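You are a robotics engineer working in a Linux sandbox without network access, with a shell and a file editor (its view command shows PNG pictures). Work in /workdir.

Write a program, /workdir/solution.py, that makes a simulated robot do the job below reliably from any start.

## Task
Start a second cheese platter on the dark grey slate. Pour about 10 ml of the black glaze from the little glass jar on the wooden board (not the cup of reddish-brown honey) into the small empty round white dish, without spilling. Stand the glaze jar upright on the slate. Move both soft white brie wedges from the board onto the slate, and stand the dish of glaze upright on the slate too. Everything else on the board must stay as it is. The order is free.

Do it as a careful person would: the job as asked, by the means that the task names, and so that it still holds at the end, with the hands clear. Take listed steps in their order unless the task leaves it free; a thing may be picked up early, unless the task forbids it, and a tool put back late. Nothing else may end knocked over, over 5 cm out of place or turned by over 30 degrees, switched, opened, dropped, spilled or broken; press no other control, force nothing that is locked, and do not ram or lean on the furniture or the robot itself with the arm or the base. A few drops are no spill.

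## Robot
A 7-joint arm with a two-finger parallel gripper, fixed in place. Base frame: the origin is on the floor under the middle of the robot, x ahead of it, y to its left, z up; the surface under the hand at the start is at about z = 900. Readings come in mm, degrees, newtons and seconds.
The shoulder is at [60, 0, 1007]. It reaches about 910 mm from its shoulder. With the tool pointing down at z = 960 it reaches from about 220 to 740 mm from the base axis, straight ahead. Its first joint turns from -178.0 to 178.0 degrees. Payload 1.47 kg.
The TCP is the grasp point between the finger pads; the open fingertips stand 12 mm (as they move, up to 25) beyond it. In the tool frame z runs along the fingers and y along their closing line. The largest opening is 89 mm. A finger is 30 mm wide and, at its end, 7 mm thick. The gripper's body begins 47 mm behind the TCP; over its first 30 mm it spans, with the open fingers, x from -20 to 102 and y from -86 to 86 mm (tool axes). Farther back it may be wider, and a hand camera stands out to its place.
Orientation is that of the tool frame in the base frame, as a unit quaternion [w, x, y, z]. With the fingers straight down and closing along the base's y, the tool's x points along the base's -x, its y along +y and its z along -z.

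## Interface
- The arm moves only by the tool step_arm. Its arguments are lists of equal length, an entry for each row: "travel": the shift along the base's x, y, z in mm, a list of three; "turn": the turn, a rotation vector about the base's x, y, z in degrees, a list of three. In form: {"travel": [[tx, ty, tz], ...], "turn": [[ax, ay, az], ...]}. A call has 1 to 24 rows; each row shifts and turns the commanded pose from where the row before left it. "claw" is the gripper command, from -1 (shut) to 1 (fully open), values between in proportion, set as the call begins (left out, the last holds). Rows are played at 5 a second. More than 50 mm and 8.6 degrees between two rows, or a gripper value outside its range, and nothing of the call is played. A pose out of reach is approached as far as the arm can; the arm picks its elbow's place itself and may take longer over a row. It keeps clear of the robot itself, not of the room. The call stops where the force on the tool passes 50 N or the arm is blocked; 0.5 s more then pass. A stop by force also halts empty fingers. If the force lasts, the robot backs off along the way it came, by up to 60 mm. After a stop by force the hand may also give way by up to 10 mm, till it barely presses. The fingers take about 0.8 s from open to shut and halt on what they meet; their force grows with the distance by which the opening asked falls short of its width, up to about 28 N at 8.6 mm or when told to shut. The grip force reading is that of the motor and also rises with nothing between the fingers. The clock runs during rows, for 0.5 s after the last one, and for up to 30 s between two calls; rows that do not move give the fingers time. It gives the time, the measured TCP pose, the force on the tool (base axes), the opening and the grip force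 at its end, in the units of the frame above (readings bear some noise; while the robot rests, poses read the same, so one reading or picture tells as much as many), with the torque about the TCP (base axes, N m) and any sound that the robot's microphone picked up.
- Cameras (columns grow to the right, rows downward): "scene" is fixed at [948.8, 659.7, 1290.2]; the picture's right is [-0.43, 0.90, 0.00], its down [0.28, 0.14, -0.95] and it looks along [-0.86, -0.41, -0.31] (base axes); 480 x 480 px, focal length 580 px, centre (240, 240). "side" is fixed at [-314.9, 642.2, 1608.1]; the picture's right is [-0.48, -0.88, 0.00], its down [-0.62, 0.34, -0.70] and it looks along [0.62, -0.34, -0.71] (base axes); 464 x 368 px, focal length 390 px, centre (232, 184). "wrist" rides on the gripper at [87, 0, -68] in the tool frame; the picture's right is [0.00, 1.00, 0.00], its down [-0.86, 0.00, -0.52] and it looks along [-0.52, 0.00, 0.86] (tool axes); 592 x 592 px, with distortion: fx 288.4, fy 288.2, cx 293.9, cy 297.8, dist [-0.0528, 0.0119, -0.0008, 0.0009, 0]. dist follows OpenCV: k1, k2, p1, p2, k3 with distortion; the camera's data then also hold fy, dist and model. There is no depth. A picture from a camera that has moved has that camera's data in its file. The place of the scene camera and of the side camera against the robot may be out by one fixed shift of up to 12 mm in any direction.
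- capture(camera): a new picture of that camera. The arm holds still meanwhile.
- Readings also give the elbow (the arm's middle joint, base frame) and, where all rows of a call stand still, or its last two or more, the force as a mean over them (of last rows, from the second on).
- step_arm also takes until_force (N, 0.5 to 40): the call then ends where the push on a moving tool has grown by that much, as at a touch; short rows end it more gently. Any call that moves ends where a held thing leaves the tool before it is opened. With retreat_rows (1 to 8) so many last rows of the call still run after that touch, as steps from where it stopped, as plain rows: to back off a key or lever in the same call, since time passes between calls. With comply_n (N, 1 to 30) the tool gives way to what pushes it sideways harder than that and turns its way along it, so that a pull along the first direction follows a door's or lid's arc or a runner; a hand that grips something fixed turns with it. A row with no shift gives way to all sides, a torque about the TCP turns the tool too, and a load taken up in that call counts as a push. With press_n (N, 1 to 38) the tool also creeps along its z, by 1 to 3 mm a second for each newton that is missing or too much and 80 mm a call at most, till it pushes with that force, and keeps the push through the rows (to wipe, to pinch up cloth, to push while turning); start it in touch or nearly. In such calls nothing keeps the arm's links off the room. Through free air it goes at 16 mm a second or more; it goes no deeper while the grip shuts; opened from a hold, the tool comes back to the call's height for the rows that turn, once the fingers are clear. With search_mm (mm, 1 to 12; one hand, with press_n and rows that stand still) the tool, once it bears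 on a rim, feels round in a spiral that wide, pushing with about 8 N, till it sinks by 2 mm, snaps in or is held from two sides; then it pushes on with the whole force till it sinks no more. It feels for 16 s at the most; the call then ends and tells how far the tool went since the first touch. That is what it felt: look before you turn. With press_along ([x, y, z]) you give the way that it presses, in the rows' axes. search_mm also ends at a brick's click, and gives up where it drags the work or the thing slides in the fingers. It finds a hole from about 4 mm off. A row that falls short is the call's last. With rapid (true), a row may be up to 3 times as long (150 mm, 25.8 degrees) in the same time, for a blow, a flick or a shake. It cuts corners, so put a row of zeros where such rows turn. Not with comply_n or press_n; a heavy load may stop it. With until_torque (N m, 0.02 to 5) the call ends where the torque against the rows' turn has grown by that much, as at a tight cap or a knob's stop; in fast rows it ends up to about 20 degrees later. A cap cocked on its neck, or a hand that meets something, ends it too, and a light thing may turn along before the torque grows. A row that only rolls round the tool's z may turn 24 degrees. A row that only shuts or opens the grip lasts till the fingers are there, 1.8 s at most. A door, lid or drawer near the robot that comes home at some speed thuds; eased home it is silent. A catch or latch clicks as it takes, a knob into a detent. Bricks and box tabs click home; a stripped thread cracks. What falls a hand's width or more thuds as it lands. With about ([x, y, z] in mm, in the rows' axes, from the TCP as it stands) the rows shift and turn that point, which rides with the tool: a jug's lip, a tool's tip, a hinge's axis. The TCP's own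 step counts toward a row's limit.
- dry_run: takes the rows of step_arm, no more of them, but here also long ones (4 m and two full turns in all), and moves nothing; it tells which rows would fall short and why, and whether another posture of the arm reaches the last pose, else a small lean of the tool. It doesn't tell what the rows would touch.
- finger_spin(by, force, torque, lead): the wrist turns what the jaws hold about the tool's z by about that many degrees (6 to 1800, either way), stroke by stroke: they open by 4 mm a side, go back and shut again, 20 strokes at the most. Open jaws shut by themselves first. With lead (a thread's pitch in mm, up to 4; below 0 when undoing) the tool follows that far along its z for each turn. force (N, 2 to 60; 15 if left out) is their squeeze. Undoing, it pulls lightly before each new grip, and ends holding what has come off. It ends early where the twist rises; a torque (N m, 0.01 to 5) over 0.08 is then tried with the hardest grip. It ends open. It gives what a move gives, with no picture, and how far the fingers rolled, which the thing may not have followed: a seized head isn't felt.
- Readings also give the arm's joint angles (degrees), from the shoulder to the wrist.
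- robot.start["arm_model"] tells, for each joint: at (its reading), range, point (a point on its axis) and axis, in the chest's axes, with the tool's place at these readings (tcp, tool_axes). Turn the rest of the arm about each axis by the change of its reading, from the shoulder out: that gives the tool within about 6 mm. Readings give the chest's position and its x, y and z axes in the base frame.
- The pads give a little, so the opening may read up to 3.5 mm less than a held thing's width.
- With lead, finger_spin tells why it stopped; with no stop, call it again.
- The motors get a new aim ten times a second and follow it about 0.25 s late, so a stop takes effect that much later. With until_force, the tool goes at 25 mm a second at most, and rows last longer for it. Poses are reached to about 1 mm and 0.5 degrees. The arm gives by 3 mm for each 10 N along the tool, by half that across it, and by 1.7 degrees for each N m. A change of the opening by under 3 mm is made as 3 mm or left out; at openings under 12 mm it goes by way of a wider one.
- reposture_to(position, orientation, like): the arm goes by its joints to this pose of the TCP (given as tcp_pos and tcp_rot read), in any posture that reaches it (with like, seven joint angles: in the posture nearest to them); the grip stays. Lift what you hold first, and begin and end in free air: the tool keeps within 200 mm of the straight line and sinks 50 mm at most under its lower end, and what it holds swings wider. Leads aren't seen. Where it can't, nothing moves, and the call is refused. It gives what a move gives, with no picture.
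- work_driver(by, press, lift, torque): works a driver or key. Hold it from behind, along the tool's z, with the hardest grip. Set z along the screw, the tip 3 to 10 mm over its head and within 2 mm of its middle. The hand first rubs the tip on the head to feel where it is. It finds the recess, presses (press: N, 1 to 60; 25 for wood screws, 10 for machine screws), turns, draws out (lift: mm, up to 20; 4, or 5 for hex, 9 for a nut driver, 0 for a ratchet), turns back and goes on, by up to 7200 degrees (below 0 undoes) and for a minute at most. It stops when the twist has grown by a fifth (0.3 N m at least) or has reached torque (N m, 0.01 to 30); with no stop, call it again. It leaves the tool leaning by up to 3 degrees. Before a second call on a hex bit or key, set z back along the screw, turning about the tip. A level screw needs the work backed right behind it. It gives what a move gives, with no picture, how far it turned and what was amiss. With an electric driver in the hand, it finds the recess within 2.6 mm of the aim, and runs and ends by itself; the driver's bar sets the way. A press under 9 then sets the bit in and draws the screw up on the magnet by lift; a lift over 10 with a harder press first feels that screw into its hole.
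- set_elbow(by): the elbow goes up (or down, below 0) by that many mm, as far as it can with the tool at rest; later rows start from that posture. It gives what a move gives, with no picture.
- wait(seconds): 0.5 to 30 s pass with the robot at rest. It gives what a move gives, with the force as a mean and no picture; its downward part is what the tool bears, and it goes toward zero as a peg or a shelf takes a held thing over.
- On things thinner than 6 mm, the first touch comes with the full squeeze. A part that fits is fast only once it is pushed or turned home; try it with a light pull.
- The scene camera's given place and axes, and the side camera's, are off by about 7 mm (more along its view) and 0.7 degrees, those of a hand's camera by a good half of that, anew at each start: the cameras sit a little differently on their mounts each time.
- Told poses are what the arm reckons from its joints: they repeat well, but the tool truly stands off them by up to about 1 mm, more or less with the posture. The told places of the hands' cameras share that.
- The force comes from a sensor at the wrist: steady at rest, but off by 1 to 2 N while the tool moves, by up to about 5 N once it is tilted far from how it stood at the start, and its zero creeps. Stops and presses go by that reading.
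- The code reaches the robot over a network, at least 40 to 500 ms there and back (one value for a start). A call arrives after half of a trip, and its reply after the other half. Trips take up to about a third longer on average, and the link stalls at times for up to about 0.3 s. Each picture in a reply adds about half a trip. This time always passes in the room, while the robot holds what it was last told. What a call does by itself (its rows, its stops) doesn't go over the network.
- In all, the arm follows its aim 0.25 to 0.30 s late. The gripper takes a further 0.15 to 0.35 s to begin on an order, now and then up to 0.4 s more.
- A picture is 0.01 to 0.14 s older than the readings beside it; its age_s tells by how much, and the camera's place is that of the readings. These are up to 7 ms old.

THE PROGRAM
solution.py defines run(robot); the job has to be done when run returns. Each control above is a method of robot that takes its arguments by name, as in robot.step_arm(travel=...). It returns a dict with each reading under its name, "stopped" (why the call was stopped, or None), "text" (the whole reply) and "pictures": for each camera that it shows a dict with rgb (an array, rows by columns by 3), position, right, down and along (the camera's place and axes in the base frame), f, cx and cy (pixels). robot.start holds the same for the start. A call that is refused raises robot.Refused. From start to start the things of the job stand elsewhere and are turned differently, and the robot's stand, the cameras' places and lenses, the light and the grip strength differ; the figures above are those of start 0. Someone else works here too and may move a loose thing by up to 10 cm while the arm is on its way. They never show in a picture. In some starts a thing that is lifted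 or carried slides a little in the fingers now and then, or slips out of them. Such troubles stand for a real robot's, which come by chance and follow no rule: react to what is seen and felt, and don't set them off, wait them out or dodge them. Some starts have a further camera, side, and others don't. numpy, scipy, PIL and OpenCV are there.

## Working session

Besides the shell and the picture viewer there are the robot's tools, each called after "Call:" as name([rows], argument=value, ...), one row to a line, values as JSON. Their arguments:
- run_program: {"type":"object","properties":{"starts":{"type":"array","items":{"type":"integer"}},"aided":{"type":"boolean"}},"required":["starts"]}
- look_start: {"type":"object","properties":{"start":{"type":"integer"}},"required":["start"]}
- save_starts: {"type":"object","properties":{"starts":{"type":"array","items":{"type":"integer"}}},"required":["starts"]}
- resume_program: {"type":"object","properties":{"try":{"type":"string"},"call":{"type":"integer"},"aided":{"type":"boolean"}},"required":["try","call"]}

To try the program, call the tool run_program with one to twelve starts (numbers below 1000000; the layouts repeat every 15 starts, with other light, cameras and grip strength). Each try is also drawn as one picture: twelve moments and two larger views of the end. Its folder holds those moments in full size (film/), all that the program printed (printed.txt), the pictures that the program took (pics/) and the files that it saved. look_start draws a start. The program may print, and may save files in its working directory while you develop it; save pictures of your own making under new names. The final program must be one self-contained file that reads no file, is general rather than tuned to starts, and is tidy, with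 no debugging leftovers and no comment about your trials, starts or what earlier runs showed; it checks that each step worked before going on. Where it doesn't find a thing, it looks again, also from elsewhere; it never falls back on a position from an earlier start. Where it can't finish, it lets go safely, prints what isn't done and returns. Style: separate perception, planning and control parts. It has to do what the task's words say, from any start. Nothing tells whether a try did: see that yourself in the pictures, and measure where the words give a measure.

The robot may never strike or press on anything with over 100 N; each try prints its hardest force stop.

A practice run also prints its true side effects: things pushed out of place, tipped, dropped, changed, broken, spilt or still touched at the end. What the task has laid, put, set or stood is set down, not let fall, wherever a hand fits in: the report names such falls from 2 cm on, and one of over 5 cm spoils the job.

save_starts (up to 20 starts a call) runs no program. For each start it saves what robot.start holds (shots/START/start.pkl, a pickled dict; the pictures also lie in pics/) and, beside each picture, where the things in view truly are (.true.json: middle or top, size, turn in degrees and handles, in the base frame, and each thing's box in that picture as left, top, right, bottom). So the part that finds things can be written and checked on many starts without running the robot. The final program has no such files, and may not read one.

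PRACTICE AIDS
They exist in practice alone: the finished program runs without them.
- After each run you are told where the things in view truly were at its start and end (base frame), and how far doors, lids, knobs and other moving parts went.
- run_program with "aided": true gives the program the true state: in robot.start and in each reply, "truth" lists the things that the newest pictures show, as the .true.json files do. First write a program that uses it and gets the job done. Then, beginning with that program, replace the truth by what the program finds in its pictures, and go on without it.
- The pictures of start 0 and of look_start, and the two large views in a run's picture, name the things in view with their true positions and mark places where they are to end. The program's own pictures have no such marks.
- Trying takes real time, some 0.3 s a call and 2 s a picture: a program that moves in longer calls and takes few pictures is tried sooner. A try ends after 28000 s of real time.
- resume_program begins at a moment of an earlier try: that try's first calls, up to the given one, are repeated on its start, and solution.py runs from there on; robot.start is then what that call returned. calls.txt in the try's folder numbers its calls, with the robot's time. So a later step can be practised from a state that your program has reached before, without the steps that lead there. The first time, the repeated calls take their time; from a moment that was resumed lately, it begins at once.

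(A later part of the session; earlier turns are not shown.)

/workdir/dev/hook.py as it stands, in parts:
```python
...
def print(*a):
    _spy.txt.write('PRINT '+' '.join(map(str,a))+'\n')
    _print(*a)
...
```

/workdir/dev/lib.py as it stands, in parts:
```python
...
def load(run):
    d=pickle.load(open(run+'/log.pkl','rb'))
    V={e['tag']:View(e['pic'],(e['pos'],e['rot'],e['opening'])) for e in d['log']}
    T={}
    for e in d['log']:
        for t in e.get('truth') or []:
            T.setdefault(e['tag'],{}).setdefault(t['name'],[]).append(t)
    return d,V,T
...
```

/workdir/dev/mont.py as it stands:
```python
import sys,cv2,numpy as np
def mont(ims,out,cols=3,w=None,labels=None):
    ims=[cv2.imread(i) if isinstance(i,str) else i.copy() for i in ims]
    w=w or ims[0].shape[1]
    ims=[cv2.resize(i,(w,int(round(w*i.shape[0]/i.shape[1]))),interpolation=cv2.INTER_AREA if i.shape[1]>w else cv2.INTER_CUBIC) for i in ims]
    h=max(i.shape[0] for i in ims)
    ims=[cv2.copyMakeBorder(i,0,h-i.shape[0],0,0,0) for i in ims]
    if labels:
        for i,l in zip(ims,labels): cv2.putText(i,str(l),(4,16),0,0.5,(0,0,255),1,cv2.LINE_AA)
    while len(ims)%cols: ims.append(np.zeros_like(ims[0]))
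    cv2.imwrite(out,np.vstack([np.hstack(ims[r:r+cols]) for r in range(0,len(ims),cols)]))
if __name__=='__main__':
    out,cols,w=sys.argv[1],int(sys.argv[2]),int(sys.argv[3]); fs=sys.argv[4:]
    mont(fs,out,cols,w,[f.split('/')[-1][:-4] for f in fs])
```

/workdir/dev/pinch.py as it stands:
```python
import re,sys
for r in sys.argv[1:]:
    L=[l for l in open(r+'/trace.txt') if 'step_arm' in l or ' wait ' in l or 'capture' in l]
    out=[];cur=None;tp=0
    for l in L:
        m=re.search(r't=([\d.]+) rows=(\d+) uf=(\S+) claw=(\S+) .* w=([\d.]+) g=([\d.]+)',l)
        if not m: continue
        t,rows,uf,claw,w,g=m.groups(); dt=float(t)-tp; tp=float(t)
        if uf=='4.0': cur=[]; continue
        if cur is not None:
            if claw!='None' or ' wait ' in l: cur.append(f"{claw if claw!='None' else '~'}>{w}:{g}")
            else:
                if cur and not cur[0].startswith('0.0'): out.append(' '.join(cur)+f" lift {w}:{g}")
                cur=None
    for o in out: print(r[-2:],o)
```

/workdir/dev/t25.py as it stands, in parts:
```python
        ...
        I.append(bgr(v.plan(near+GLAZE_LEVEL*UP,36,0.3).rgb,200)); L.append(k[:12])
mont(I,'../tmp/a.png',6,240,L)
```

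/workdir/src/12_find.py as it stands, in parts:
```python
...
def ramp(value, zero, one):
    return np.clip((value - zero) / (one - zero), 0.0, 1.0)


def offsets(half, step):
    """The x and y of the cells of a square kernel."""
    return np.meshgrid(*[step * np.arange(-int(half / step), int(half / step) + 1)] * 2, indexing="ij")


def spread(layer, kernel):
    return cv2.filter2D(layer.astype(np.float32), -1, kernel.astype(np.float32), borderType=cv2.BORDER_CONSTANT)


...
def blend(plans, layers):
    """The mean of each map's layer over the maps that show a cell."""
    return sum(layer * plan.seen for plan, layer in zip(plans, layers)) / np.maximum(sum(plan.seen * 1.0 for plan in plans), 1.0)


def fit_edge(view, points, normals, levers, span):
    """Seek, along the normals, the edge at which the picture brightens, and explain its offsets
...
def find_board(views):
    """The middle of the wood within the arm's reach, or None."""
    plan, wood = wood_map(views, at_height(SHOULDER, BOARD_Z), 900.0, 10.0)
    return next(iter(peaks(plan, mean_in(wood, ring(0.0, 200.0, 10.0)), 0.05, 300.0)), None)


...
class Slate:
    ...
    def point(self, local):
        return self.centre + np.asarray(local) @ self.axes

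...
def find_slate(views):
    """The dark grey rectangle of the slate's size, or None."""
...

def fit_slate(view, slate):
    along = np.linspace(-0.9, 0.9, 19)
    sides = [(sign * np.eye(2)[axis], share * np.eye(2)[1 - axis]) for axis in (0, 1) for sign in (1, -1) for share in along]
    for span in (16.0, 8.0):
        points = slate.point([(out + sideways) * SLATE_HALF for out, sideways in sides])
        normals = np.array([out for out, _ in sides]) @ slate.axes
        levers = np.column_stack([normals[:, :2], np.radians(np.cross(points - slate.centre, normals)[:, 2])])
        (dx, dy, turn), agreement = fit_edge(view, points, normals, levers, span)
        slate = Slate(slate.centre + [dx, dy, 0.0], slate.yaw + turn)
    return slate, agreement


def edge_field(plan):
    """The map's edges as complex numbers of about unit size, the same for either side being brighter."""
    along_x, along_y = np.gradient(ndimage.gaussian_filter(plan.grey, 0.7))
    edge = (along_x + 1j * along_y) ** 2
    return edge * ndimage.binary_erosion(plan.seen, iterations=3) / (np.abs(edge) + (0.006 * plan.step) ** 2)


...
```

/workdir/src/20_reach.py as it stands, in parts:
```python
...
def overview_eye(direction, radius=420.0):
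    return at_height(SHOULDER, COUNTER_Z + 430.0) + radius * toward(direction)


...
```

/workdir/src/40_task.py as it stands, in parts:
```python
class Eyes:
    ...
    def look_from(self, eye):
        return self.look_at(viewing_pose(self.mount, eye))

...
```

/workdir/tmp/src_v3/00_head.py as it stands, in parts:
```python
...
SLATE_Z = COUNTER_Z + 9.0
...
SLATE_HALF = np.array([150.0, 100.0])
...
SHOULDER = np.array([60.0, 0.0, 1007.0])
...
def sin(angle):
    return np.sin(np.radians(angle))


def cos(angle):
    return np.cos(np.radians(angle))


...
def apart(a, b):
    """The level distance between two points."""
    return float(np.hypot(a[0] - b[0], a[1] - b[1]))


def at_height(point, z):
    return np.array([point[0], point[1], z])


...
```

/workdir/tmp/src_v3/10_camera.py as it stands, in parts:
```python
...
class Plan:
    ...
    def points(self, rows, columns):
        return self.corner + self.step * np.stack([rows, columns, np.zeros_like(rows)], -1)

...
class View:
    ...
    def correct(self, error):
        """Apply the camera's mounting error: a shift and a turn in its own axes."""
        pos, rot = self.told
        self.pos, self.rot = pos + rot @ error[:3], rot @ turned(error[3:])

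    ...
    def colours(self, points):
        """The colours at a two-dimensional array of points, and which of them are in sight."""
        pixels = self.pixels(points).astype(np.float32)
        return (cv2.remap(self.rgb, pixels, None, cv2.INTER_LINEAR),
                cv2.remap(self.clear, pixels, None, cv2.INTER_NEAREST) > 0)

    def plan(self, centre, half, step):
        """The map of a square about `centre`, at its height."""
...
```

```bash
cd /workdir && cat src/40_task.py; cat dev/lib.py; cat dev/hook.py; cat build.sh
```

```text
class Eyes:
    """The hand camera."""

    def __init__(self, robot, arm):
        self.robot, self.arm = robot, arm
        pos, rot = arm.measured()
        self.mount = (np.array(robot.start["pictures"]["wrist"]["position"]) - pos) @ rot
        self.error = np.zeros(6)

    def start_views(self):
        hand = (*self.arm.measured(), self.arm.opening)
        return [View(picture, hand if name == "wrist" else None) for name, picture in self.robot.start["pictures"].items()]

    def look(self):
        view = View(self.robot.capture(camera="wrist")["pictures"]["wrist"], (*self.arm.measured(), self.arm.opening))
        view.correct(self.error)
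        return view

    def look_at(self, pose):
        """A picture from `pose`, or from as near to it as the arm gets, with the fingers out of the way."""
        with suppress(OutOfReach):
            self.arm.travel(pose)
        if self.arm.opening < FULL_OPENING - 5.0:
            self.arm.grip(FULL_OPENING)
        return self.look()

    def look_from(self, eye):
        return self.look_at(viewing_pose(self.mount, eye))

    def calibrate(self, views):
        self.error = mounting_error(views)


# ------------------------------------------------------------------ the job

@dataclass(frozen=True)
class Kind:
    """How a kind of thing is found and taken."""
    name: str
    find: Callable
    grasps: Callable
    soft: bool = False


DISH = Kind("dish", find_dishes, dish_grasps)
JAR = Kind("glaze jar", find_jars, jar_grasps)
WEDGE = Kind("brie wedge", find_wedges, wedge_grasps, soft=True)


@dataclass(eq=False)
class Item:
    """One of the four things to be moved."""
    kind: Kind
    place: np.ndarray = None  # where it was last seen or let go
    tries: int = 0
    on_slate: Thing = None  # as it stands there, once that has been seen


ATTEMPTS = 6
LOOK_Z = BOARD_Z + 195.0
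HOVER = 45.0
MOST_SLIDE = 6.0  # a jar that has slid farther in the fingers is put down and taken anew

FIRST_TILT, LAST_TILT = 18.0, 90.0
STEEPEST_VIEW = 66.0  # beyond this tilt the dish's wall hides the pool from the camera
GLAZE_ML, ML_PER_DEGREE = 10.0, 0.55
POOL_DEPTH = 3.7  # while it spreads over the dish's floor
POOL_FORMED, POOL_ENOUGH, POOL_AMPLE = 15.0, 25.5, 29.5  # its radii at about 3, 8 and 13 ml


class Platter:
    def __init__(self, robot):
        self.arm = Arm(robot)
        self.eyes = Eyes(robot, self.arm)
        self.items = self.dish, self.jar, *self.wedges = Item(DISH), Item(JAR), Item(WEDGE), Item(WEDGE)
        self.board = self.slate = None
        self.views = []  # the overviews, and last the newest view of the slate
        self.held = self.hold = self.gripped_view = self.heights = None
        self.final_tilts = {}  # for each tilt reached, the one at which its pool promises enough
        self.poured = False

    # -- looking

    def survey(self):
        """Look over the counter, calibrate the hand camera and note where the things are."""
        guess = find_board(self.eyes.start_views())
        line = bearing(self.arm.measured()[0] if guess is None else guess)
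        wide = []
        for swings in ((40.0, 0.0, -35.0), (-70.0, 75.0)):
            wide += [self.eyes.look_from(overview_eye(line + swing)) for swing in swings]
            board, self.slate = find_board(wide), find_slate(wide)
            if board is not None and self.slate is not None:
                break
        else:
            raise Trouble("the board and the slate were not both found")
        close = [self.eyes.look_at(pose) for pose in calibration_poses(self.eyes.mount, board)]
        self.eyes.calibrate(wide + close)
        self.board, self.slate, self.views = outline_board(wide, board), find_slate(wide) or self.slate, wide + wide[-1:]
        for items, views, near, within in (([self.dish], wide, at_height(SHOULDER, COUNTER_Z), 850.0),
                                           ([self.jar], close[::-1], board, 300.0), (self.wedges, close[::-1], board, 300.0)):
            places = self._easiest_first(items[0].kind, views, near, within, len(items))
            for item, place in zip(items, chain(places, repeat(places[0] if places else board))):
                item.place = place

    @staticmethod
    def _easiest_first(kind, views, near, within, count):
        """The places of up to `count` things of a kind, from the first view that shows most."""
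        options = []
        for view in views:
            things = kind.find(view, near, within)[:count]
            if len(things) > len(options):
                options = [(grasp_effort(kind.grasps(thing), room_around(view, thing)), thing.foot) for thing in things]
            if len(options) == count:
                break
        return ranked(options)

    def inspect_slate(self):
        """Find the slate anew; gives a view of it."""
        centre = self.slate.centre
        for eye in [at_height(centre, SLATE_Z + 290.0) - 30.0 * toward(bearing(centre))] + search_eyes(centre):
            view = self.eyes.look_from(eye)
            slate = find_slate([view])
            if slate is not None:
                self.slate, self.views[-1] = slate, view
                return view
        raise Trouble("the slate was not found")

    def neighbours(self, item):
        return [other.on_slate for other in self.items if other is not item and other.on_slate]

    def sightings(self, item, view, near, within):
        """What may be the item in this view, leaving out the other things that stand on the slate."""
        return [thing for thing in item.kind.find(view, near, within)
                if not any(other.covers(thing.foot) for other in self.neighbours(item))]

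    def locate(self, item):
        """Find the item, wherever it has got to, and measure it from straight above."""
        for hint in chain([item.place], self._search(item)):
            for _ in range(3):
                view = self.eyes.look_from(at_height(hint, LOOK_Z))
                things = self.sightings(item, view, hint, 140.0)
                if not things:
                    break
                thing = min(things, key=lambda thing: apart(thing.foot, hint))
                hint = at_height(thing.foot, ground_at(thing.foot, self.board, self.slate))
                if apart(hint, view.pos) < 15.0 and hint[2] == thing.foot[2]:
                    item.place = hint
                    return thing, view
        raise Trouble(f"the {item.kind.name} was not found")

    def _search(self, item):
        for eye in search_eyes(item.place):
            view = self.eyes.look_from(eye)
            things = [thing for ground in (BOARD_Z, COUNTER_Z) for thing in self.sightings(item, view, at_height(eye, ground), 400.0)
                      if 200.0 < apart(thing.foot, SHOULDER) < 850.0]
            yield from ranked((apart(thing.foot, item.place), thing.foot) for thing in things)[:3]

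    def take_stock(self):
        """See which of the things that were set down on the slate stand on it now."""
        before = self.slate
        view = self.inspect_slate()
        for item in self.items:
            if before.margin(item.place) > 0:
                item.place = self.slate.point(before.local(item.place))
                things = self.sightings(item, view, item.place, 20.0)
                item.on_slate = None
                with suppress(Trouble):
                    thing = things[0] if things else self.locate(item)[0]
                    if self.slate.margin(thing.outline).min() > 3.0:
                        item.on_slate, item.place = thing, thing.foot

    # -- handling

    def pick(self, item):
        """Take the item and lift it off the ground."""
        arm, kind = self.arm, item.kind
        thing, view = self.locate(item)
        grasps = ranked(grasp_options(kind.grasps(thing), room_around(view, thing)))
        grasp = next((grasp for grasp in grasps[:30] if arm.can_follow([grasp.pose.moved(2 * HOVER * UP), grasp.pose])), None)
        if grasp is None:
            raise Trouble(f"the {kind.name} is out of reach")
        self.heights = terrain(self.views + [view], self.board, self.slate, self.neighbours(item), thing)
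        arm.travel(grasp.pose.moved(2 * HOVER * UP))
        arm.go(grasp.pose.moved(HOVER * UP))
        if not any(thing.shift_to(again) < 5.0 for again in kind.find(self.eyes.look(), thing.foot, 20.0)):
            raise Trouble(f"the {kind.name} is no longer where it was")
        arm.grip(grasp.opening)
        if arm.feel(grasp.pose, 4.0, 12.0) and arm.feel(grasp.pose, 5.0, 5.0):
            raise Trouble(f"something is in the way of the fingers at the {kind.name}")
        self.held, self.hold, item.on_slate = item, Hold(thing, grasp), None
        if kind.soft:
            arm.pinch_gently(grasp.width)
        else:
            arm.grip(0.0)
        self.check_hold()
        self.gripped_view = self.eyes.look() if self.is_to_pour(item) else None
        self.carry([grasp.pose.moved(CARRY_CLEARANCE * UP)])

    def holding(self):
        return self.hold is not None and self.arm.squeeze > 1.0 and self.arm.opening > max(2.5, 0.6 * self.hold.grasp.width)

    def check_hold(self):
        if not self.holding():
            raise Trouble("the fingers have lost their hold")

    def check_seat(self):
        """See that the jar, which is to be poured from, has not slid in the fingers."""
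        if self.gripped_view is not None and self.holding():
            slide = jar_slide(self.hold.thing, self.gripped_view, self.eyes.look())
            if np.linalg.norm(slide) > MOST_SLIDE:
                self.hold, self.gripped_view = replace(self.hold, slide=slide), None
                raise Trouble("the jar has slid in the fingers")

    def carry(self, route):
        """Take the held thing slowly along the route; a touch or a failing hold ends the way."""
        for leg in legs_of(route, 65.0):
            try:
                self.arm.follow(leg, speed=30.0, spin=20.0, until_force=5.0)
            finally:
                self.check_seat()
            self.check_hold()

    def carry_over(self, pose):
        self.carry(low_route(self.hold, self.arm.pose, pose, self.heights))

    def set_down(self, pose):
        """Lower the held thing to `pose`, or till it is borne, let go and lift the hand clear."""
        arm = self.arm
        near = pose.moved(CARRY_CLEARANCE * UP)
        if arm.pose.pos[2] > near.pos[2] + 1.0 and arm.feel(near, 4.5, 20.0) and arm.feel(near, 5.0, 5.0):
            raise Trouble("something is in the way under the hand")
        for force in (3.0, 4.5):
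            if not arm.feel(pose.moved(-1.5 * UP), force, 5.0) or arm.pose.pos[2] < pose.pos[2] + 2.5:
                break
        self.release()

    def release(self):
        foot = self.hold.thing_at(self.arm.pose).foot
        self.held.place = at_height(foot, ground_at(foot, self.board, self.slate))
        self.arm.grip(self.hold.grasp.opening)
        self.held = self.hold = self.gripped_view = None
        self.arm.go(self.arm.pose.moved(HOVER * UP), speed=60.0)

    def stand_on_slate(self, item):
        poses = set_down_poses(self.hold, self.slate, self.neighbours(item))
        pose = next((pose for pose in poses[:30] if self.arm.can_follow([pose.moved(60.0 * UP), pose])), None)
        if pose is None:
            raise Trouble(f"there is no free place on the slate for the {item.kind.name}")
        self.carry_over(pose)
        self.set_down(pose)

    def let_go_safely(self):
        """Stand whatever is held on the nearest level ground, and lift the hand clear."""
        arm = self.arm
        with suppress(Trouble):
            if self.holding():
                shift = shift_to_level_ground(self.hold, arm.pose, self.heights)
                if np.linalg.norm(shift) > 10.0:
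                    self.carry([arm.pose.moved(2.0 * UP), arm.pose.moved(2.0 * UP + shift)])
        with suppress(Trouble):
            for force in (3.0, 4.5):
                if self.holding():
                    arm.feel(replace(arm.pose, pos=at_height(arm.pose.pos, COUNTER_Z)), force, 6.0)
            if self.hold is not None:
                self.release()
            arm.rise()

    # -- pouring

    def pour(self, dish):
        """Tip the jar in small steps till the pool in the dish shows that enough has run."""
        arm, hold = self.arm, self.hold
        heading = next((heading for heading in pour_headings(hold, dish)
                        if arm.can_follow([pour_pose(hold, dish, heading, tilt) for tilt in (0.0, 40.0, 80.0)])), None)
        if heading is None:
            raise Trouble("the dish is out of reach for pouring")

        def tip(tilt, spin=12.0):
            arm.go(pour_pose(hold, dish, heading, tilt), speed=60.0, spin=spin, about=lip_of(hold))

        self.carry_over(pour_pose(hold, dish, heading, 0.0))
        tip(0.0)
        self.gripped_view = None  # the jar looks different once its glaze has run
        tilt = FIRST_TILT
        try:
            while not self.poured:
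                tip(tilt)
                arm.rest(3.5)
                self.check_hold()
                if tilt > STEEPEST_VIEW:
                    tip(STEEPEST_VIEW - 10.0)
                view = self.eyes.look()
                dish_now = follow_dish(view, dish)
                if dish_now is None:
                    raise Trouble("the dish is no longer under the jar")
                dish = dish_now
                tilt = self.next_tilt(tilt, pool_radius(view, dish))
        finally:
            if self.holding():
                for tilt, spin, drip in ((20.0, 25.0, 3.0), (0.0, 12.0, 2.0)):
                    tip(tilt, spin)
                    arm.rest(drip)

    def next_tilt(self, tilt, pool):
        """Judge the amount by the spreading pool. Once it covers the dish's floor it hardly widens
        any more, so the rest is measured out by the jar's tilt."""
        if pool > POOL_FORMED and tilt > max(self.final_tilts, default=0.0):
            self.final_tilts[tilt] = tilt + (GLAZE_ML - np.pi * pool ** 2 * POOL_DEPTH / 1000.0) / ML_PER_DEGREE
        left = np.median(list(self.final_tilts.values()) or np.inf) - tilt
        self.poured = pool > POOL_AMPLE or (left < 0.5 and pool > POOL_ENOUGH) or left < -4.0
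        if tilt >= LAST_TILT and not self.poured:
            raise Trouble("the jar gives no more glaze")
        step = 2.0 if pool > 1.0 or tilt > 32.0 else 4.0
        return tilt + float(np.clip(left, 0.8, step))

    # -- the steps

    def is_to_pour(self, item):
        return item is self.jar and not self.poured and self.dish.on_slate is not None

    def is_due(self, item):
        return item.tries < ATTEMPTS and (item.on_slate is None or self.is_to_pour(item))

    def bring(self, item):
        self.pick(item)
        if self.is_to_pour(item):
            self.pour(self.dish.on_slate)
        self.stand_on_slate(item)

    def work(self):
        self.survey()
        while item := next(filter(self.is_due, self.items), None):
            item.tries += 1
            try:
                self.bring(item)
            except Trouble as trouble:
                print(f"Trying again: {trouble}.")
                self.let_go_safely()
            self.take_stock()

    def left_undone(self):
        return ([] if self.poured else ["the glaze is not poured"]) + [
            f"a {item.kind.name} is not on the slate" for item in self.items if item.on_slate is None]


def run(robot):
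    platter = Platter(robot)
    try:
        platter.work()
    except (Trouble, robot.Refused) as trouble:
        print(f"Stopped: {trouble}.")
        platter.let_go_safely()
    undone = platter.left_undone()
    print(f"Not done: {'; '.join(undone)}." if undone else "The platter is started.")
import glob,pickle,sys,time
sys.path.insert(0,'/workdir/dev')
from mont import mont
for _f in sorted(glob.glob('/workdir/src/*.py')): exec(compile(open(_f).read(),_f,'exec'))
def load(run):
    d=pickle.load(open(run+'/log.pkl','rb'))
    V={e['tag']:View(e['pic'],(e['pos'],e['rot'],e['opening'])) for e in d['log']}
    T={}
    for e in d['log']:
        for t in e.get('truth') or []:
            T.setdefault(e['tag'],{}).setdefault(t['name'],[]).append(t)
    return d,V,T
def bgr(a,g=150): return np.clip(a[...,::-1]*g,0,255).astype(np.uint8).copy()
RUNS=sorted(glob.glob('/workdir/runs/012_start*'))
def loadc(r):
    d,V,T=load(r); e=pickle.load(open(r+'/err.pkl','rb'))
    for v in V.values(): v.correct(e)
    return d,V,T
def tr(T,name,tag=None):
    for k in ([tag] if tag else T):
        if name in T.get(k,{}): return T[k][name]


# ---- development only
import pickle, time as _time, traceback
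DUMP = __DUMP__
class _Spy:
    def __init__(s, robot):
        s.r=robot; s.start=robot.start; s.Refused=robot.Refused; s.log=[]; s.last=robot.start; s.n=0; s.txt=open('trace.txt','w')
    def __getattr__(s, name):
        def call(**k):
            s.n+=1
            try: o=getattr(s.r,name)(**k)
            except s.Refused as e:
                s.txt.write(f'{s.n} REFUSED {name} {e} {k}\n'); raise
            if name=='capture':
                w,x,y,z=s.last['tcp_rot']
                import inspect
                tag='/'.join(f.function for f in inspect.stack()[1:6] if not f.function.startswith(('look','<','run','_real','work')))
                s.log.append(dict(tag=f'{s.n}:{tag}',pic=o['pictures']['wrist'],truth=o.get('truth'),pos=np.array(s.last['tcp_pos']),rot=Rotation.from_quat([x,y,z,w]).as_matrix(),opening=s.last['gripper_width']))
                s.txt.write(f"{s.n} capture {tag} "+str([(t['name'][:9],t['centre'],t.get('tilt')) for t in o.get('truth') or [] if t['name'] in('small glaze jar','dip dish','brie wedge')])+'\n')
            elif name!='dry_run':
                s.last=o
                s.txt.write(f"{s.n} {name} t={o['t']} rows={len(k.get('travel',[]))} uf={k.get('until_force')} claw={k.get('claw') if k.get('claw') is None else round((k['claw']+1)*44.5,1)} pos={o['tcp_pos']} w={o['gripper_width']} g={o['grasp_force']} F={o['ft_force']} j={np.round(o['joint angles']).astype(int).tolist()} stop={o['stopped']} {o.get('sound','')} {[q for q in o if q not in s.start and q!='mean force']}\n")
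            else:
                s.txt.write(f"{s.n} dry_run {o['text'][:200] if 'would fall short' in o else 'ok'}\n")
            s.txt.flush()
            return o
        return call
_print=print
def print(*a):
    _spy.txt.write('PRINT '+' '.join(map(str,a))+'\n')
    _print(*a)
_nt=Platter.next_tilt
def _next(self,tilt,pool):
    _pours.append((tilt,round(pool,1))); _spy.txt.write(f'PRINT pour {tilt} {pool:.1f}\n'); return _nt(self,tilt,pool)
Platter.next_tilt=_next
_pours=[]
_so=jar_slide; _slides=[]
def jar_slide(th,a,b):
    s=_so(th,a,b); _spy.txt.write(f'PRINT slide {s}\n'); _spy.log[-1]['thing']=(th.foot,th.outline,th.height); _slides.append(np.linalg.norm(s)); return s*__ACT__
_board=[0]; _cp=calibration_poses
def calibration_poses(c,b):
    _board[0]=bearing(b); return _cp(c,b)
_real=run
_P=Platter
def Platter(robot):
    global _p
    _p=_P(robot); return _p
def run(robot):
    global _spy
    _spy=_Spy(robot)
    try:
        _real(_spy)
    except Exception:
        _print(traceback.format_exc()[-900:])
    _print('slides',len(_slides),np.round(sorted(_slides)[-6:]))
    _print('t',_spy.last['t'],' '.join(f'{a:.0f}:{b}' for a,b in _pours if b>14))
    pickle.dump(dict(start=robot.start,log=_spy.log),open('log.pkl','wb')); pickle.dump(_p.eyes.error,open('err.pkl','wb'))
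    if DUMP and _p.poured:
        try: _p.dish.tries=9; _dump(_p)
        except Trouble as e: _print('dump failed',e)
def _dump(p):
    a=p.arm
    p.pick(p.dish)
    h=p.hold; b=_board[0]+28
    spot=at_height(SHOULDER,1010)+470*toward(b)
    q=h.standing(spot,b); a.go(a.pose.moved(40*UP)); a.go(q)
    s=np.sign(q.roll)
    a.go(replace(q,roll=q.roll-s*115,lean=q.lean),spin=30); a.rest(12)
#!/bin/bash
# usage: build.sh [dev|dump]
cd /workdir; python - "$1" <<'P'
import glob,sys
s='\n\n\n'.join(open(f).read().strip('\n') for f in sorted(glob.glob('src/*.py')))+'\n'
if sys.argv[1] in('dev','dump'): s+=open('dev/hook.py').read().replace('__DUMP__',str(sys.argv[1]=='dump')).replace('__ACT__',__import__('os').environ.get('ACT','1'))
open('solution.py','w').write(s); compile(s,'solution.py','exec')
P
```

View /workdir/runs/025_start78/film.png

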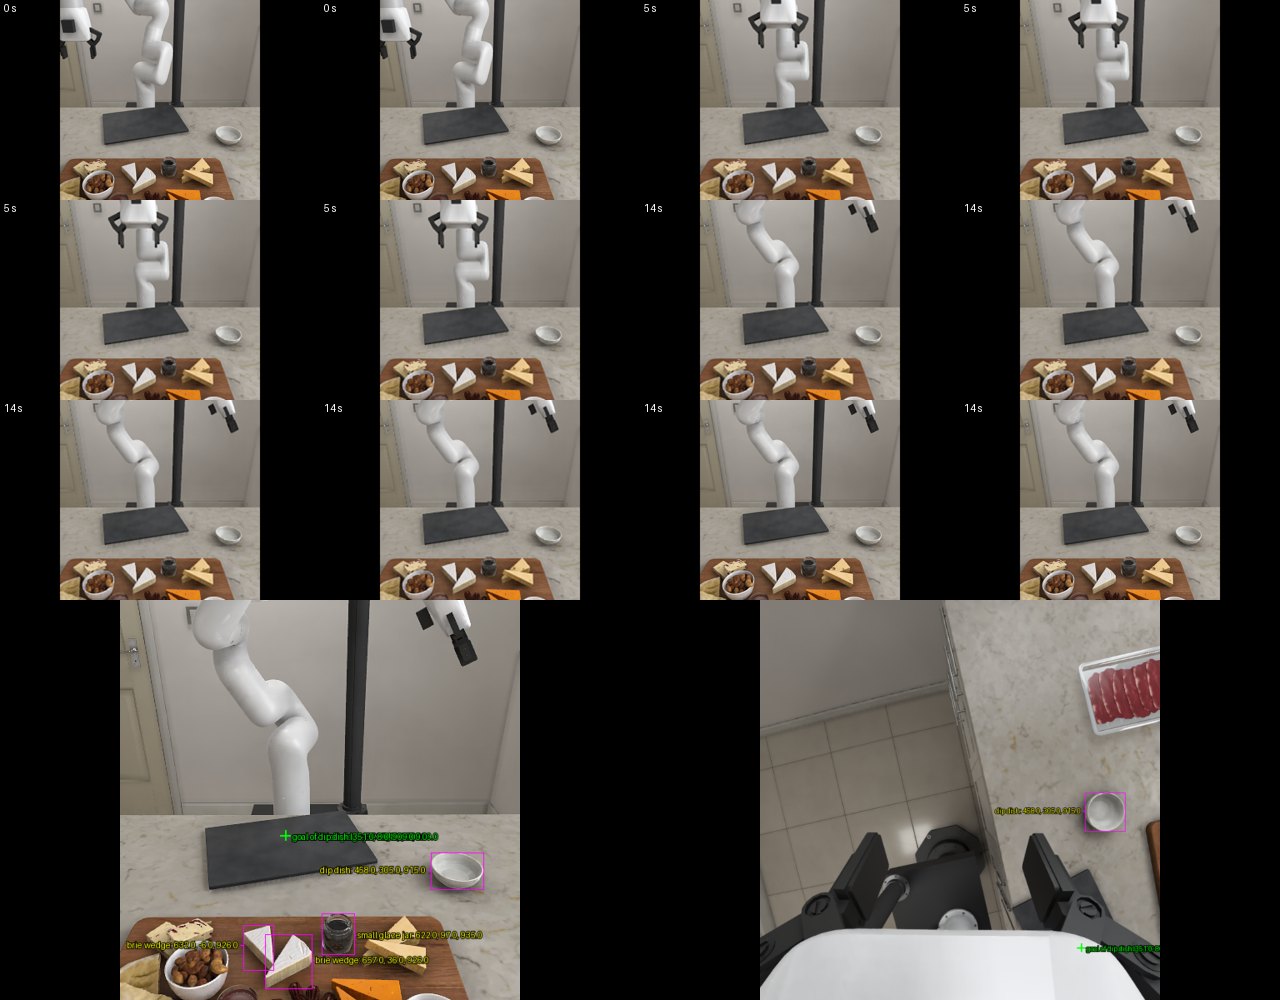

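```bash
cd /workdir && cat > dev/t30.py <<'E'
exec(open('/workdir/dev/lib.py').read())
d,V,T=load(sys.argv[1])
W=list(V.values())[:5]
print(list(V)); print(find_board(W[:3]),find_board(W))
def fs(views):
    step = 5.0
    plans = [view.plan(at_height(SHOULDER, SLATE_Z), 800.0, step) for view in views]
    slaty = blend(plans, [2 * ramp(plan.grey, 0.13, 0.2) * ramp(plan.grey, 0.8, 0.65)
                          * ramp(plan.rgb[..., 2] - plan.rgb[..., 0], -0.02, 0.01) - 1 for plan in plans])
    x, y = offsets(220.0, step)
    best = 0.0, None
    for yaw in np.arange(0.0, 180.0, 4.0):
        margin = np.minimum(SLATE_HALF[0] - np.abs(x * cos(yaw) + y * sin(yaw)), SLATE_HALF[1] - np.abs(y * cos(yaw) - x * sin(yaw)))
        inside, around = margin > 0, (margin < 0) & (margin > -25.0)
        score = spread(slaty, inside / inside.sum() - around / around.sum())
        if score.max() > best[0]:
            best = score.max(), Slate(plans[0].points(*np.unravel_index(score.argmax(), score.shape)), yaw)
    print(best,[fit_slate(v,best[1]) for v in views])
    return slaty
s=fs(W[:3]); s2=fs(W)
ims=[cv2.resize(v.raw[...,::-1],(420,420)) for v in W]+[cv2.resize(np.repeat(((s+1)*127).astype(np.uint8)[...,None],3,2),(420,420))]
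cv2.imwrite('tmp/a.png',np.vstack([np.hstack(ims[:3]),np.hstack(ims[3:])]))
E
python dev/t30.py runs/025_start78
```

```text
['2:survey', '4:survey', '6:survey', '8:survey', '10:survey']
[680.  60. 916.] [680.  60. 916.]
(np.float32(1.5694771), Slate(centre=array([355.,  15., 909.]), yaw=np.float64(104.0))) [(Slate(centre=array([355.1562025,  16.4982176, 909.       ]), yaw=np.float64(104.42724772512754)), 0.3684210526315789), (Slate(centre=array([353.86588145,  12.73430866, 909.        ]), yaw=np.float64(104.5520428293387)), 0.40789473684210525), (Slate(centre=array([358.3186259 ,   3.39550758, 909.        ]), yaw=np.float64(104.46810108214372)), 0.42105263157894735)]
(np.float32(1.5667018), Slate(centre=array([355.,  15., 909.]), yaw=np.float64(104.0))) [(Slate(centre=array([355.1562025,  16.4982176, 909.       ]), yaw=np.float64(104.42724772512754)), 0.3684210526315789), (Slate(centre=array([353.86588145,  12.73430866, 909.        ]), yaw=np.float64(104.5520428293387)), 0.40789473684210525), (Slate(centre=array([358.3186259 ,   3.39550758, 909.        ]), yaw=np.float64(104.46810108214372)), 0.42105263157894735), (Slate(centre=array([355.,  15., 909.]), yaw=np.float64(104.0)), 0.0), (Slate(centre=array([355.,  15., 909.]), yaw=np.float64(104.0)), 0.0)]
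```

View /workdir/tmp/a.png

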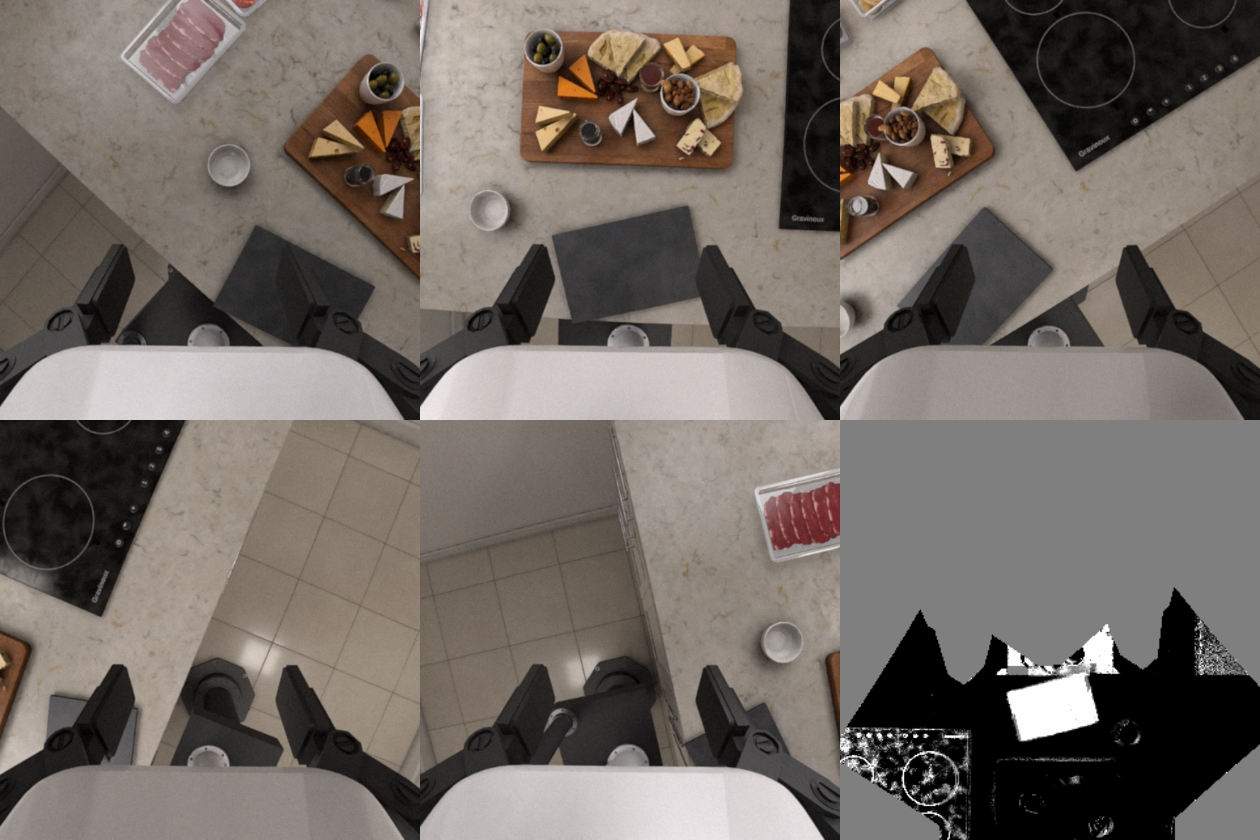

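```bash
cd /workdir && cat > dev/t31.py <<'E'
exec(open('/workdir/dev/lib.py').read())
d,V,T=load('runs/025_start78')
W=list(V.values())[:5]
v=W[1]
slate=Slate(np.array([353.86588145,  12.73430866, 909.]),104.55)
along = np.linspace(-0.9, 0.9, 19)
for axis in (0,1):
  for sign in (1,-1):
    out=sign*np.eye(2)[axis]
    pts=slate.point([(out+s*np.eye(2)[1-axis])*SLATE_HALF for s in along]); n=np.tile(out@slate.axes,(19,1))
    ways=np.linspace(-8,8,33)
    rgb,seen=v.colours(pts[:,None]+n[:,None]*ways[:,None])
    slope=ndimage.gaussian_filter1d(rgb.mean(axis=2),2.0,axis=1,order=1)
    print(axis,sign,np.where(seen.all(axis=1),ways[slope.argmax(axis=1)],np.nan))
E
python dev/t31.py; ls runs | wc -l; ls runs/*/log.pkl | wc -l
```

```text
0 1 [ nan  nan  nan  nan  nan  nan  nan  nan  nan  nan  nan  nan  nan  nan
 -7.  -7.  -7.  -7.   4.5]
0 -1 [ 0.5  0.   0.5  0.   0.   0.5 -0.5  0.   0.   0.   nan  nan  nan  nan
  nan  nan  nan  nan  nan]
1 1 [ nan -4.5 -4.5 -5.  -5.5 -5.5 -5.  -5.  -5.  -5.5 -5.5 -6.  -6.  -5.5
 -6.  -6.5  4.5 -1.5  1.5]
1 -1 [ 0.  -0.5 -0.5 -0.5  0.5  0.  -0.5  0.   0.   0.   0.   0.   0.   0.
  0.   0.   0.   0.   0. ]
73
56
```

```bash
cd /workdir && cp -r src tmp/src_v4 && python - <<'E'
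p='src/12_find.py'
s=open(p).read()
old=s[s.index('def fit_slate(view, slate):'):s.index('def edge_field(plan):')]
new='''def fit_slate(view, slate):
    """Lay the slate's outline on the edges of a picture, which may show it a little too large or small."""
    along = np.linspace(-0.9, 0.9, 19)
    sides = [(sign * np.eye(2)[axis], share * np.eye(2)[1 - axis]) for axis in (0, 1) for sign in (1, -1) for share in along]
    growth = 0.0
    for span in (16.0, 8.0):
        points = slate.point([(out + sideways) * (SLATE_HALF + growth) for out, sideways in sides])
        normals = np.array([out for out, _ in sides]) @ slate.axes
        levers = np.column_stack([normals[:, :2], np.radians(np.cross(points - slate.centre, normals)[:, 2]), np.ones(len(sides))])
        (dx, dy, turn, more), agreement = fit_edge(view, points, normals, levers, span)
        slate, growth = Slate(slate.centre + [dx, dy, 0.0], slate.yaw + turn), growth + more
    return slate, agreement * (abs(growth) < 8.0)


'''
s=s.replace(old,new)
open(p,'w').write(s)
E
cat > dev/t32.py <<'E'
exec(open('/workdir/dev/lib.py').read())
from multiprocessing import Pool
import os
_fit=fit_slate
def job(r):
    try: d,V,T=load(r)
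    except Exception as e: return r+' skip'
    if not os.path.exists(r+'/err.pkl'): return r+' noerr'
    e=pickle.load(open(r+'/err.pkl','rb'))
    tr_=[t for t in (d['start'].get('truth') or []) if 'slate' in t['name']] or [x for k in T for n in T[k] if 'slate' in n for x in T[k][n]]
    c=np.array(tr_[0].get('centre') or tr_[0].get('top')) if tr_ else None
    ag=[]
    def fit(v,s):
        o=_fit(v,s); ag.append(o[1]); return o
    globals()['fit_slate']=fit
    out=[]
    def one(views):
        ag.clear(); s=find_slate(views)
        out.append('None(%.2f)'%max(ag+[0]) if s is None else '%.0f/%.2f'%(apart(s.centre,c) if c is not None else -1,max(ag)))
    W=[v for k,v in V.items() if 'survey' in k][:3]
    if len(W)<3: return r+' old'
    one(W)
    for v in V.values(): v.correct(e)
    one(W)
    for k,v in V.items():
        if k.split(':')[1].startswith('inspect_slate'): one([v])
    return r[5:]+' '+' '.join(out)
with Pool(8) as p:
    for l in p.map(job,sorted(os.path.dirname(f) for f in glob.glob('runs/*/log.pkl'))): print(l)
E
nproc; time python dev/t32.py
```

```text
2
runs/012_start15 old
runs/012_start16 old
runs/012_start17 old
runs/012_start22 old
runs/012_start25 old
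runs/012_start26 old
runs/012_start28 old
runs/012_start29 old
013_start30 3/0.66 0/0.66 1/0.74 1/0.74 1/0.74 1/0.74 1/0.75 1/0.74 1/0.71
016_start31 2/1.00 2/1.00 2/0.88 2/0.88
016_start33 6/0.75 0/0.75 1/0.83 1/0.83 1/0.84 1/0.83 1/0.83
016_start35 3/0.84 2/0.84 1/0.89 1/0.87 1/0.88 1/0.88
016_start41 3/0.84 0/0.84 1/0.88 1/0.87 0/0.88 1/0.88
016_start43 3/0.86 2/0.86
018_start43 3/0.86 2/0.86 1/0.74 1/0.74 1/0.74 1/0.74 1/0.74 1/0.74
018_start46 7/0.99 0/0.99 0/0.88 1/0.89 1/0.88 1/0.88
018_start47 2/0.74 2/0.74 2/0.78 2/0.80 2/0.80 2/0.78
018_start49 4/0.87 1/0.87 1/0.83 1/0.82 1/0.84 1/0.84
018_start50 4/0.82 1/0.82 1/0.87 1/0.88 1/0.86 1/0.89
018_start51 1/0.88 1/0.88 1/0.87 1/0.87 1/0.87 1/0.87
018_start52 4/0.76 1/0.78 1/0.76 1/0.75 1/0.71 1/0.72 1/0.74 1/0.74 1/0.71 1/0.75
018_start53 6/0.74 1/0.72 0/0.83 0/0.83 0/0.83 0/0.83
018_start54 0/0.87 1/0.87 1/0.87 1/0.87 1/0.88 1/0.89
018_start55 4/0.82 1/0.82 1/0.88 0/0.87 1/0.88 1/0.88 1/0.88
018_start57 3/0.93 1/0.93 0/0.86 0/0.84 0/0.84 0/0.86 0/0.88
018_start59 4/0.74 1/0.75 1/0.86 1/0.86 1/0.86 1/0.86
020_start52 4/0.76 1/0.76 1/0.80 1/0.79 1/0.75 1/0.79 1/0.79
020_start60 2/0.66 1/0.64 1/0.72 1/0.74 1/0.75 1/0.74 1/0.72
020_start61 2/0.99 0/0.99 1/0.88 1/0.88 1/0.88 1/0.87
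020_start62 4/0.74 1/0.75 0/0.78 0/0.79 0/0.76 0/0.75
020_start63 2/0.75 1/0.76 1/0.83 1/0.83 1/0.83 1/0.83
020_start64 1/0.84 0/0.84 1/0.80 1/0.80 1/0.82 1/0.82
020_start65 3/0.82 2/0.82 1/0.89 1/0.89 1/0.89 1/0.89
020_start66 2/0.88 1/0.88 1/0.86 1/0.87 1/0.86 0/0.87
022_start52 4/0.76 1/0.76 1/0.78 1/0.78 1/0.82 1/0.78
022_start67 4/0.75 1/0.76 1/0.79 2/0.79 2/0.79 1/0.78
022_start68 5/0.74 2/0.74 1/0.84 1/0.87 2/0.84 2/0.86
022_start69 2/0.86 1/0.86 1/0.86 1/0.87 1/0.86 1/0.87
022_start70 8/0.82 1/0.82 2/0.88 1/0.88 2/0.88 1/0.88
022_start71 3/0.84 1/0.84 0/0.86 0/0.88 0/0.86 0/0.86 0/0.88
024_start52 4/0.76 1/0.76 1/0.78 1/0.80 1/0.76 1/0.80 1/0.80
024_start70 8/0.82 1/0.82 2/0.88 2/0.88 2/0.88 1/0.88
024_start71 3/0.84 0/0.84 1/0.86 0/0.88 0/0.86 0/0.86 0/0.86 0/0.86 0/0.86 0/0.86 0/0.86
024_start72 7/0.91 1/0.91 1/0.87 1/0.87 1/0.88 1/0.88 1/0.88 1/0.87 1/0.88 1/0.88 1/0.88
024_start73 3/0.87 1/0.87 2/0.75 2/0.75 2/0.75 2/0.74 2/0.75 2/0.75
024_start74 5/0.74 1/0.74 0/0.86 0/0.86 0/0.86 0/0.86 1/0.86
024_start75 3/0.67 1/0.67 0/0.71 0/0.71 0/0.72 1/0.71 0/0.72
024_start76 4/1.00 0/1.00 1/0.86 1/0.87 1/0.86 1/0.86 1/0.86 1/0.86 1/0.86
025_start52 4/0.76 1/0.76 1/0.79 1/0.79 1/0.78 1/0.79
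025_start71 2/0.84 1/0.84 0/0.86 0/0.87 0/0.86 0/0.87
025_start72 7/0.92 1/0.92 1/0.86 1/0.88 1/0.88 1/0.88 1/0.89
025_start77 8/0.75 2/0.75 2/0.78 2/0.79 1/0.80 2/0.82
025_start78 7/0.59 7/0.59
025_start79 15/0.80 1/0.84 1/0.80 1/0.79 1/0.79 0/0.80
025_start80 2/0.83 1/0.83 1/0.89 1/0.89 1/0.88 1/0.88 1/0.89
025_start81 2/0.88 2/0.88 2/0.87 1/0.86 2/0.87 2/0.87
real	0m58.889s
user	1m45.473s
sys	0m6.602s
```

```bash
cd /workdir && python - <<'E'
p='src/40_task.py'
s=open(p).read()
s=s.replace('''        for swings in ((40.0, 0.0, -35.0), (-70.0, 75.0)):
            wide += [self.eyes.look_from(overview_eye(line + swing)) for swing in swings]
''','''        for radius, swings in ((420.0, (40.0, 0.0, -35.0)), (350.0, (-20.0, 20.0)), (420.0, (75.0, -70.0)), (520.0, (-55.0, 0.0, 55.0))):
            wide += [self.eyes.look_from(overview_eye(line + swing, radius)) for swing in swings]
''')
open(p,'w').write(s)
E
python dev/pinch.py runs/025_start* | cut -c1-220; ./build.sh dump
```

```text
52 36.1>36.0:0.0 ~>36.0:0.1 32.9>33.1:4.5 ~>32.9:3.7 38.5>38.9:0.1 ~>38.9:0.0 32.1>33.1:3.5 ~>33.1:3.3 37.3>37.2:0.1 ~>37.2:0.0 30.9>32.4:4.3 ~>32.4:3.9 lift 32.4:3.9
52 36.3>36.4:0.1 ~>36.4:0.1 33.1>34.0:5.6 ~>35.5:0.1 29.9>31.9:10.5 ~>31.9:9.5 40.3>40.0:0.0 ~>40.0:0.0 33.9>34.4:1.7 ~>34.4:1.8 37.9>37.6:0.2 ~>37.6:0.0 31.5>33.1:6.9 ~>32.9:5.8 38.8>38.9:0.0 ~>38.9:0.1 32.4>33.6:4.6 ~>
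71 36.5>36.9:0.1 ~>36.9:0.1 33.3>33.5:2.3 ~>33.5:1.9 37.4>37.5:0.0 ~>37.5:0.0 31.0>32.5:4.9 ~>32.5:4.9 lift 32.5:4.2
71 36.6>36.3:0.0 ~>36.3:0.1 33.4>34.4:3.0 ~>34.4:3.0 38.4>38.4:0.0 ~>38.4:0.1 32.0>34.1:4.1 ~>34.1:3.8 lift 34.1:3.4
72 36.7>36.7:0.0 ~>36.7:0.0 33.5>34.1:2.1 ~>33.6:2.8 38.3>37.7:0.0 ~>37.7:0.0 31.9>33.1:4.2 ~>32.9:3.2 37.0>36.7:0.1 ~>36.7:0.0 30.6>31.9:5.6 ~>31.7:5.4 lift 31.7:5.1
72 36.6>36.7:0.2 ~>36.7:0.1 33.4>34.1:4.0 ~>34.1:2.9 38.3>37.9:0.1 ~>37.9:0.0 31.9>33.1:6.9 ~>33.1:6.7 39.9>40.1:0.1 ~>40.1:0.0 33.5>34.1:2.5 ~>34.1:2.9 38.4>37.9:0.0 ~>37.9:0.0 32.0>34.1:4.8 ~>33.6:3.9 lift 33.6:4.1
77 36.5>36.8:0.1 ~>36.8:0.1 33.3>33.9:2.8 ~>33.6:2.6 38.0>37.4:0.1 ~>37.4:0.0 31.6>33.2:3.9 ~>32.9:3.2 36.7>36.8:0.0 ~>36.8:0.0 30.3>31.8:4.9 ~>31.8:5.3 lift 31.5:4.7
77 36.5>36.8:0.2 ~>36.8:0.0 33.3>34.3:4.3 ~>33.9:3.8 lift 33.9:3.3
79 36.4>36.7:0.1 ~>36.7:0.0 33.2>33.7:3.0 ~>33.7:2.3 37.6>37.6:0.1 ~>37.6:0.1 31.2>32.8:3.5 ~>32.8:3.7 36.8>36.7:0.0 ~>36.7:0.1 30.4>32.0:5.6 ~>32.0:5.2 lift 31.6:4.5
79 36.7>36.7:0.8 ~>36.7:0.1 33.5>34.9:2.5 ~>34.9:2.2 37.8>37.6:0.1 ~>37.6:0.0 31.4>33.7:5.3 ~>33.2:5.1 lift 33.2:4.7
80 35.1>35.6:0.1 ~>35.6:0.0 31.9>32.8:3.6 ~>32.8:3.6 37.4>36.8:0.1 ~>36.8:0.1 31.0>32.4:4.4 ~>32.4:3.7 36.6>36.4:0.0 ~>36.4:0.1 30.2>32.0:5.1 ~>32.0:4.9 lift 32.0:4.1
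80 35.7>35.6:0.5 ~>35.6:0.1 32.5>33.6:5.8 ~>33.6:5.6 lift 33.6:4.7
81 36.1>35.8:0.5 ~>35.8:0.5 32.9>33.9:2.2 ~>33.6:2.2 37.2>36.8:0.0 ~>36.8:0.1 30.8>32.3:4.7 ~>32.3:4.1 lift 32.3:4.0
81 36.3>36.5:0.2 ~>36.5:0.5 33.1>34.6:3.3 ~>33.3:6.1 40.6>40.3:0.0 ~>40.3:0.1 34.2>34.9:1.2 ~>34.9:1.4 37.9>37.8:0.1 ~>37.8:0.1 31.5>33.3:6.8 ~>33.3:6.4 39.3>39.0:0.1 ~>39.0:0.0 32.9>33.9:3.0 ~>33.9:3.2 38.1>38.1:0.1 ~>3
```

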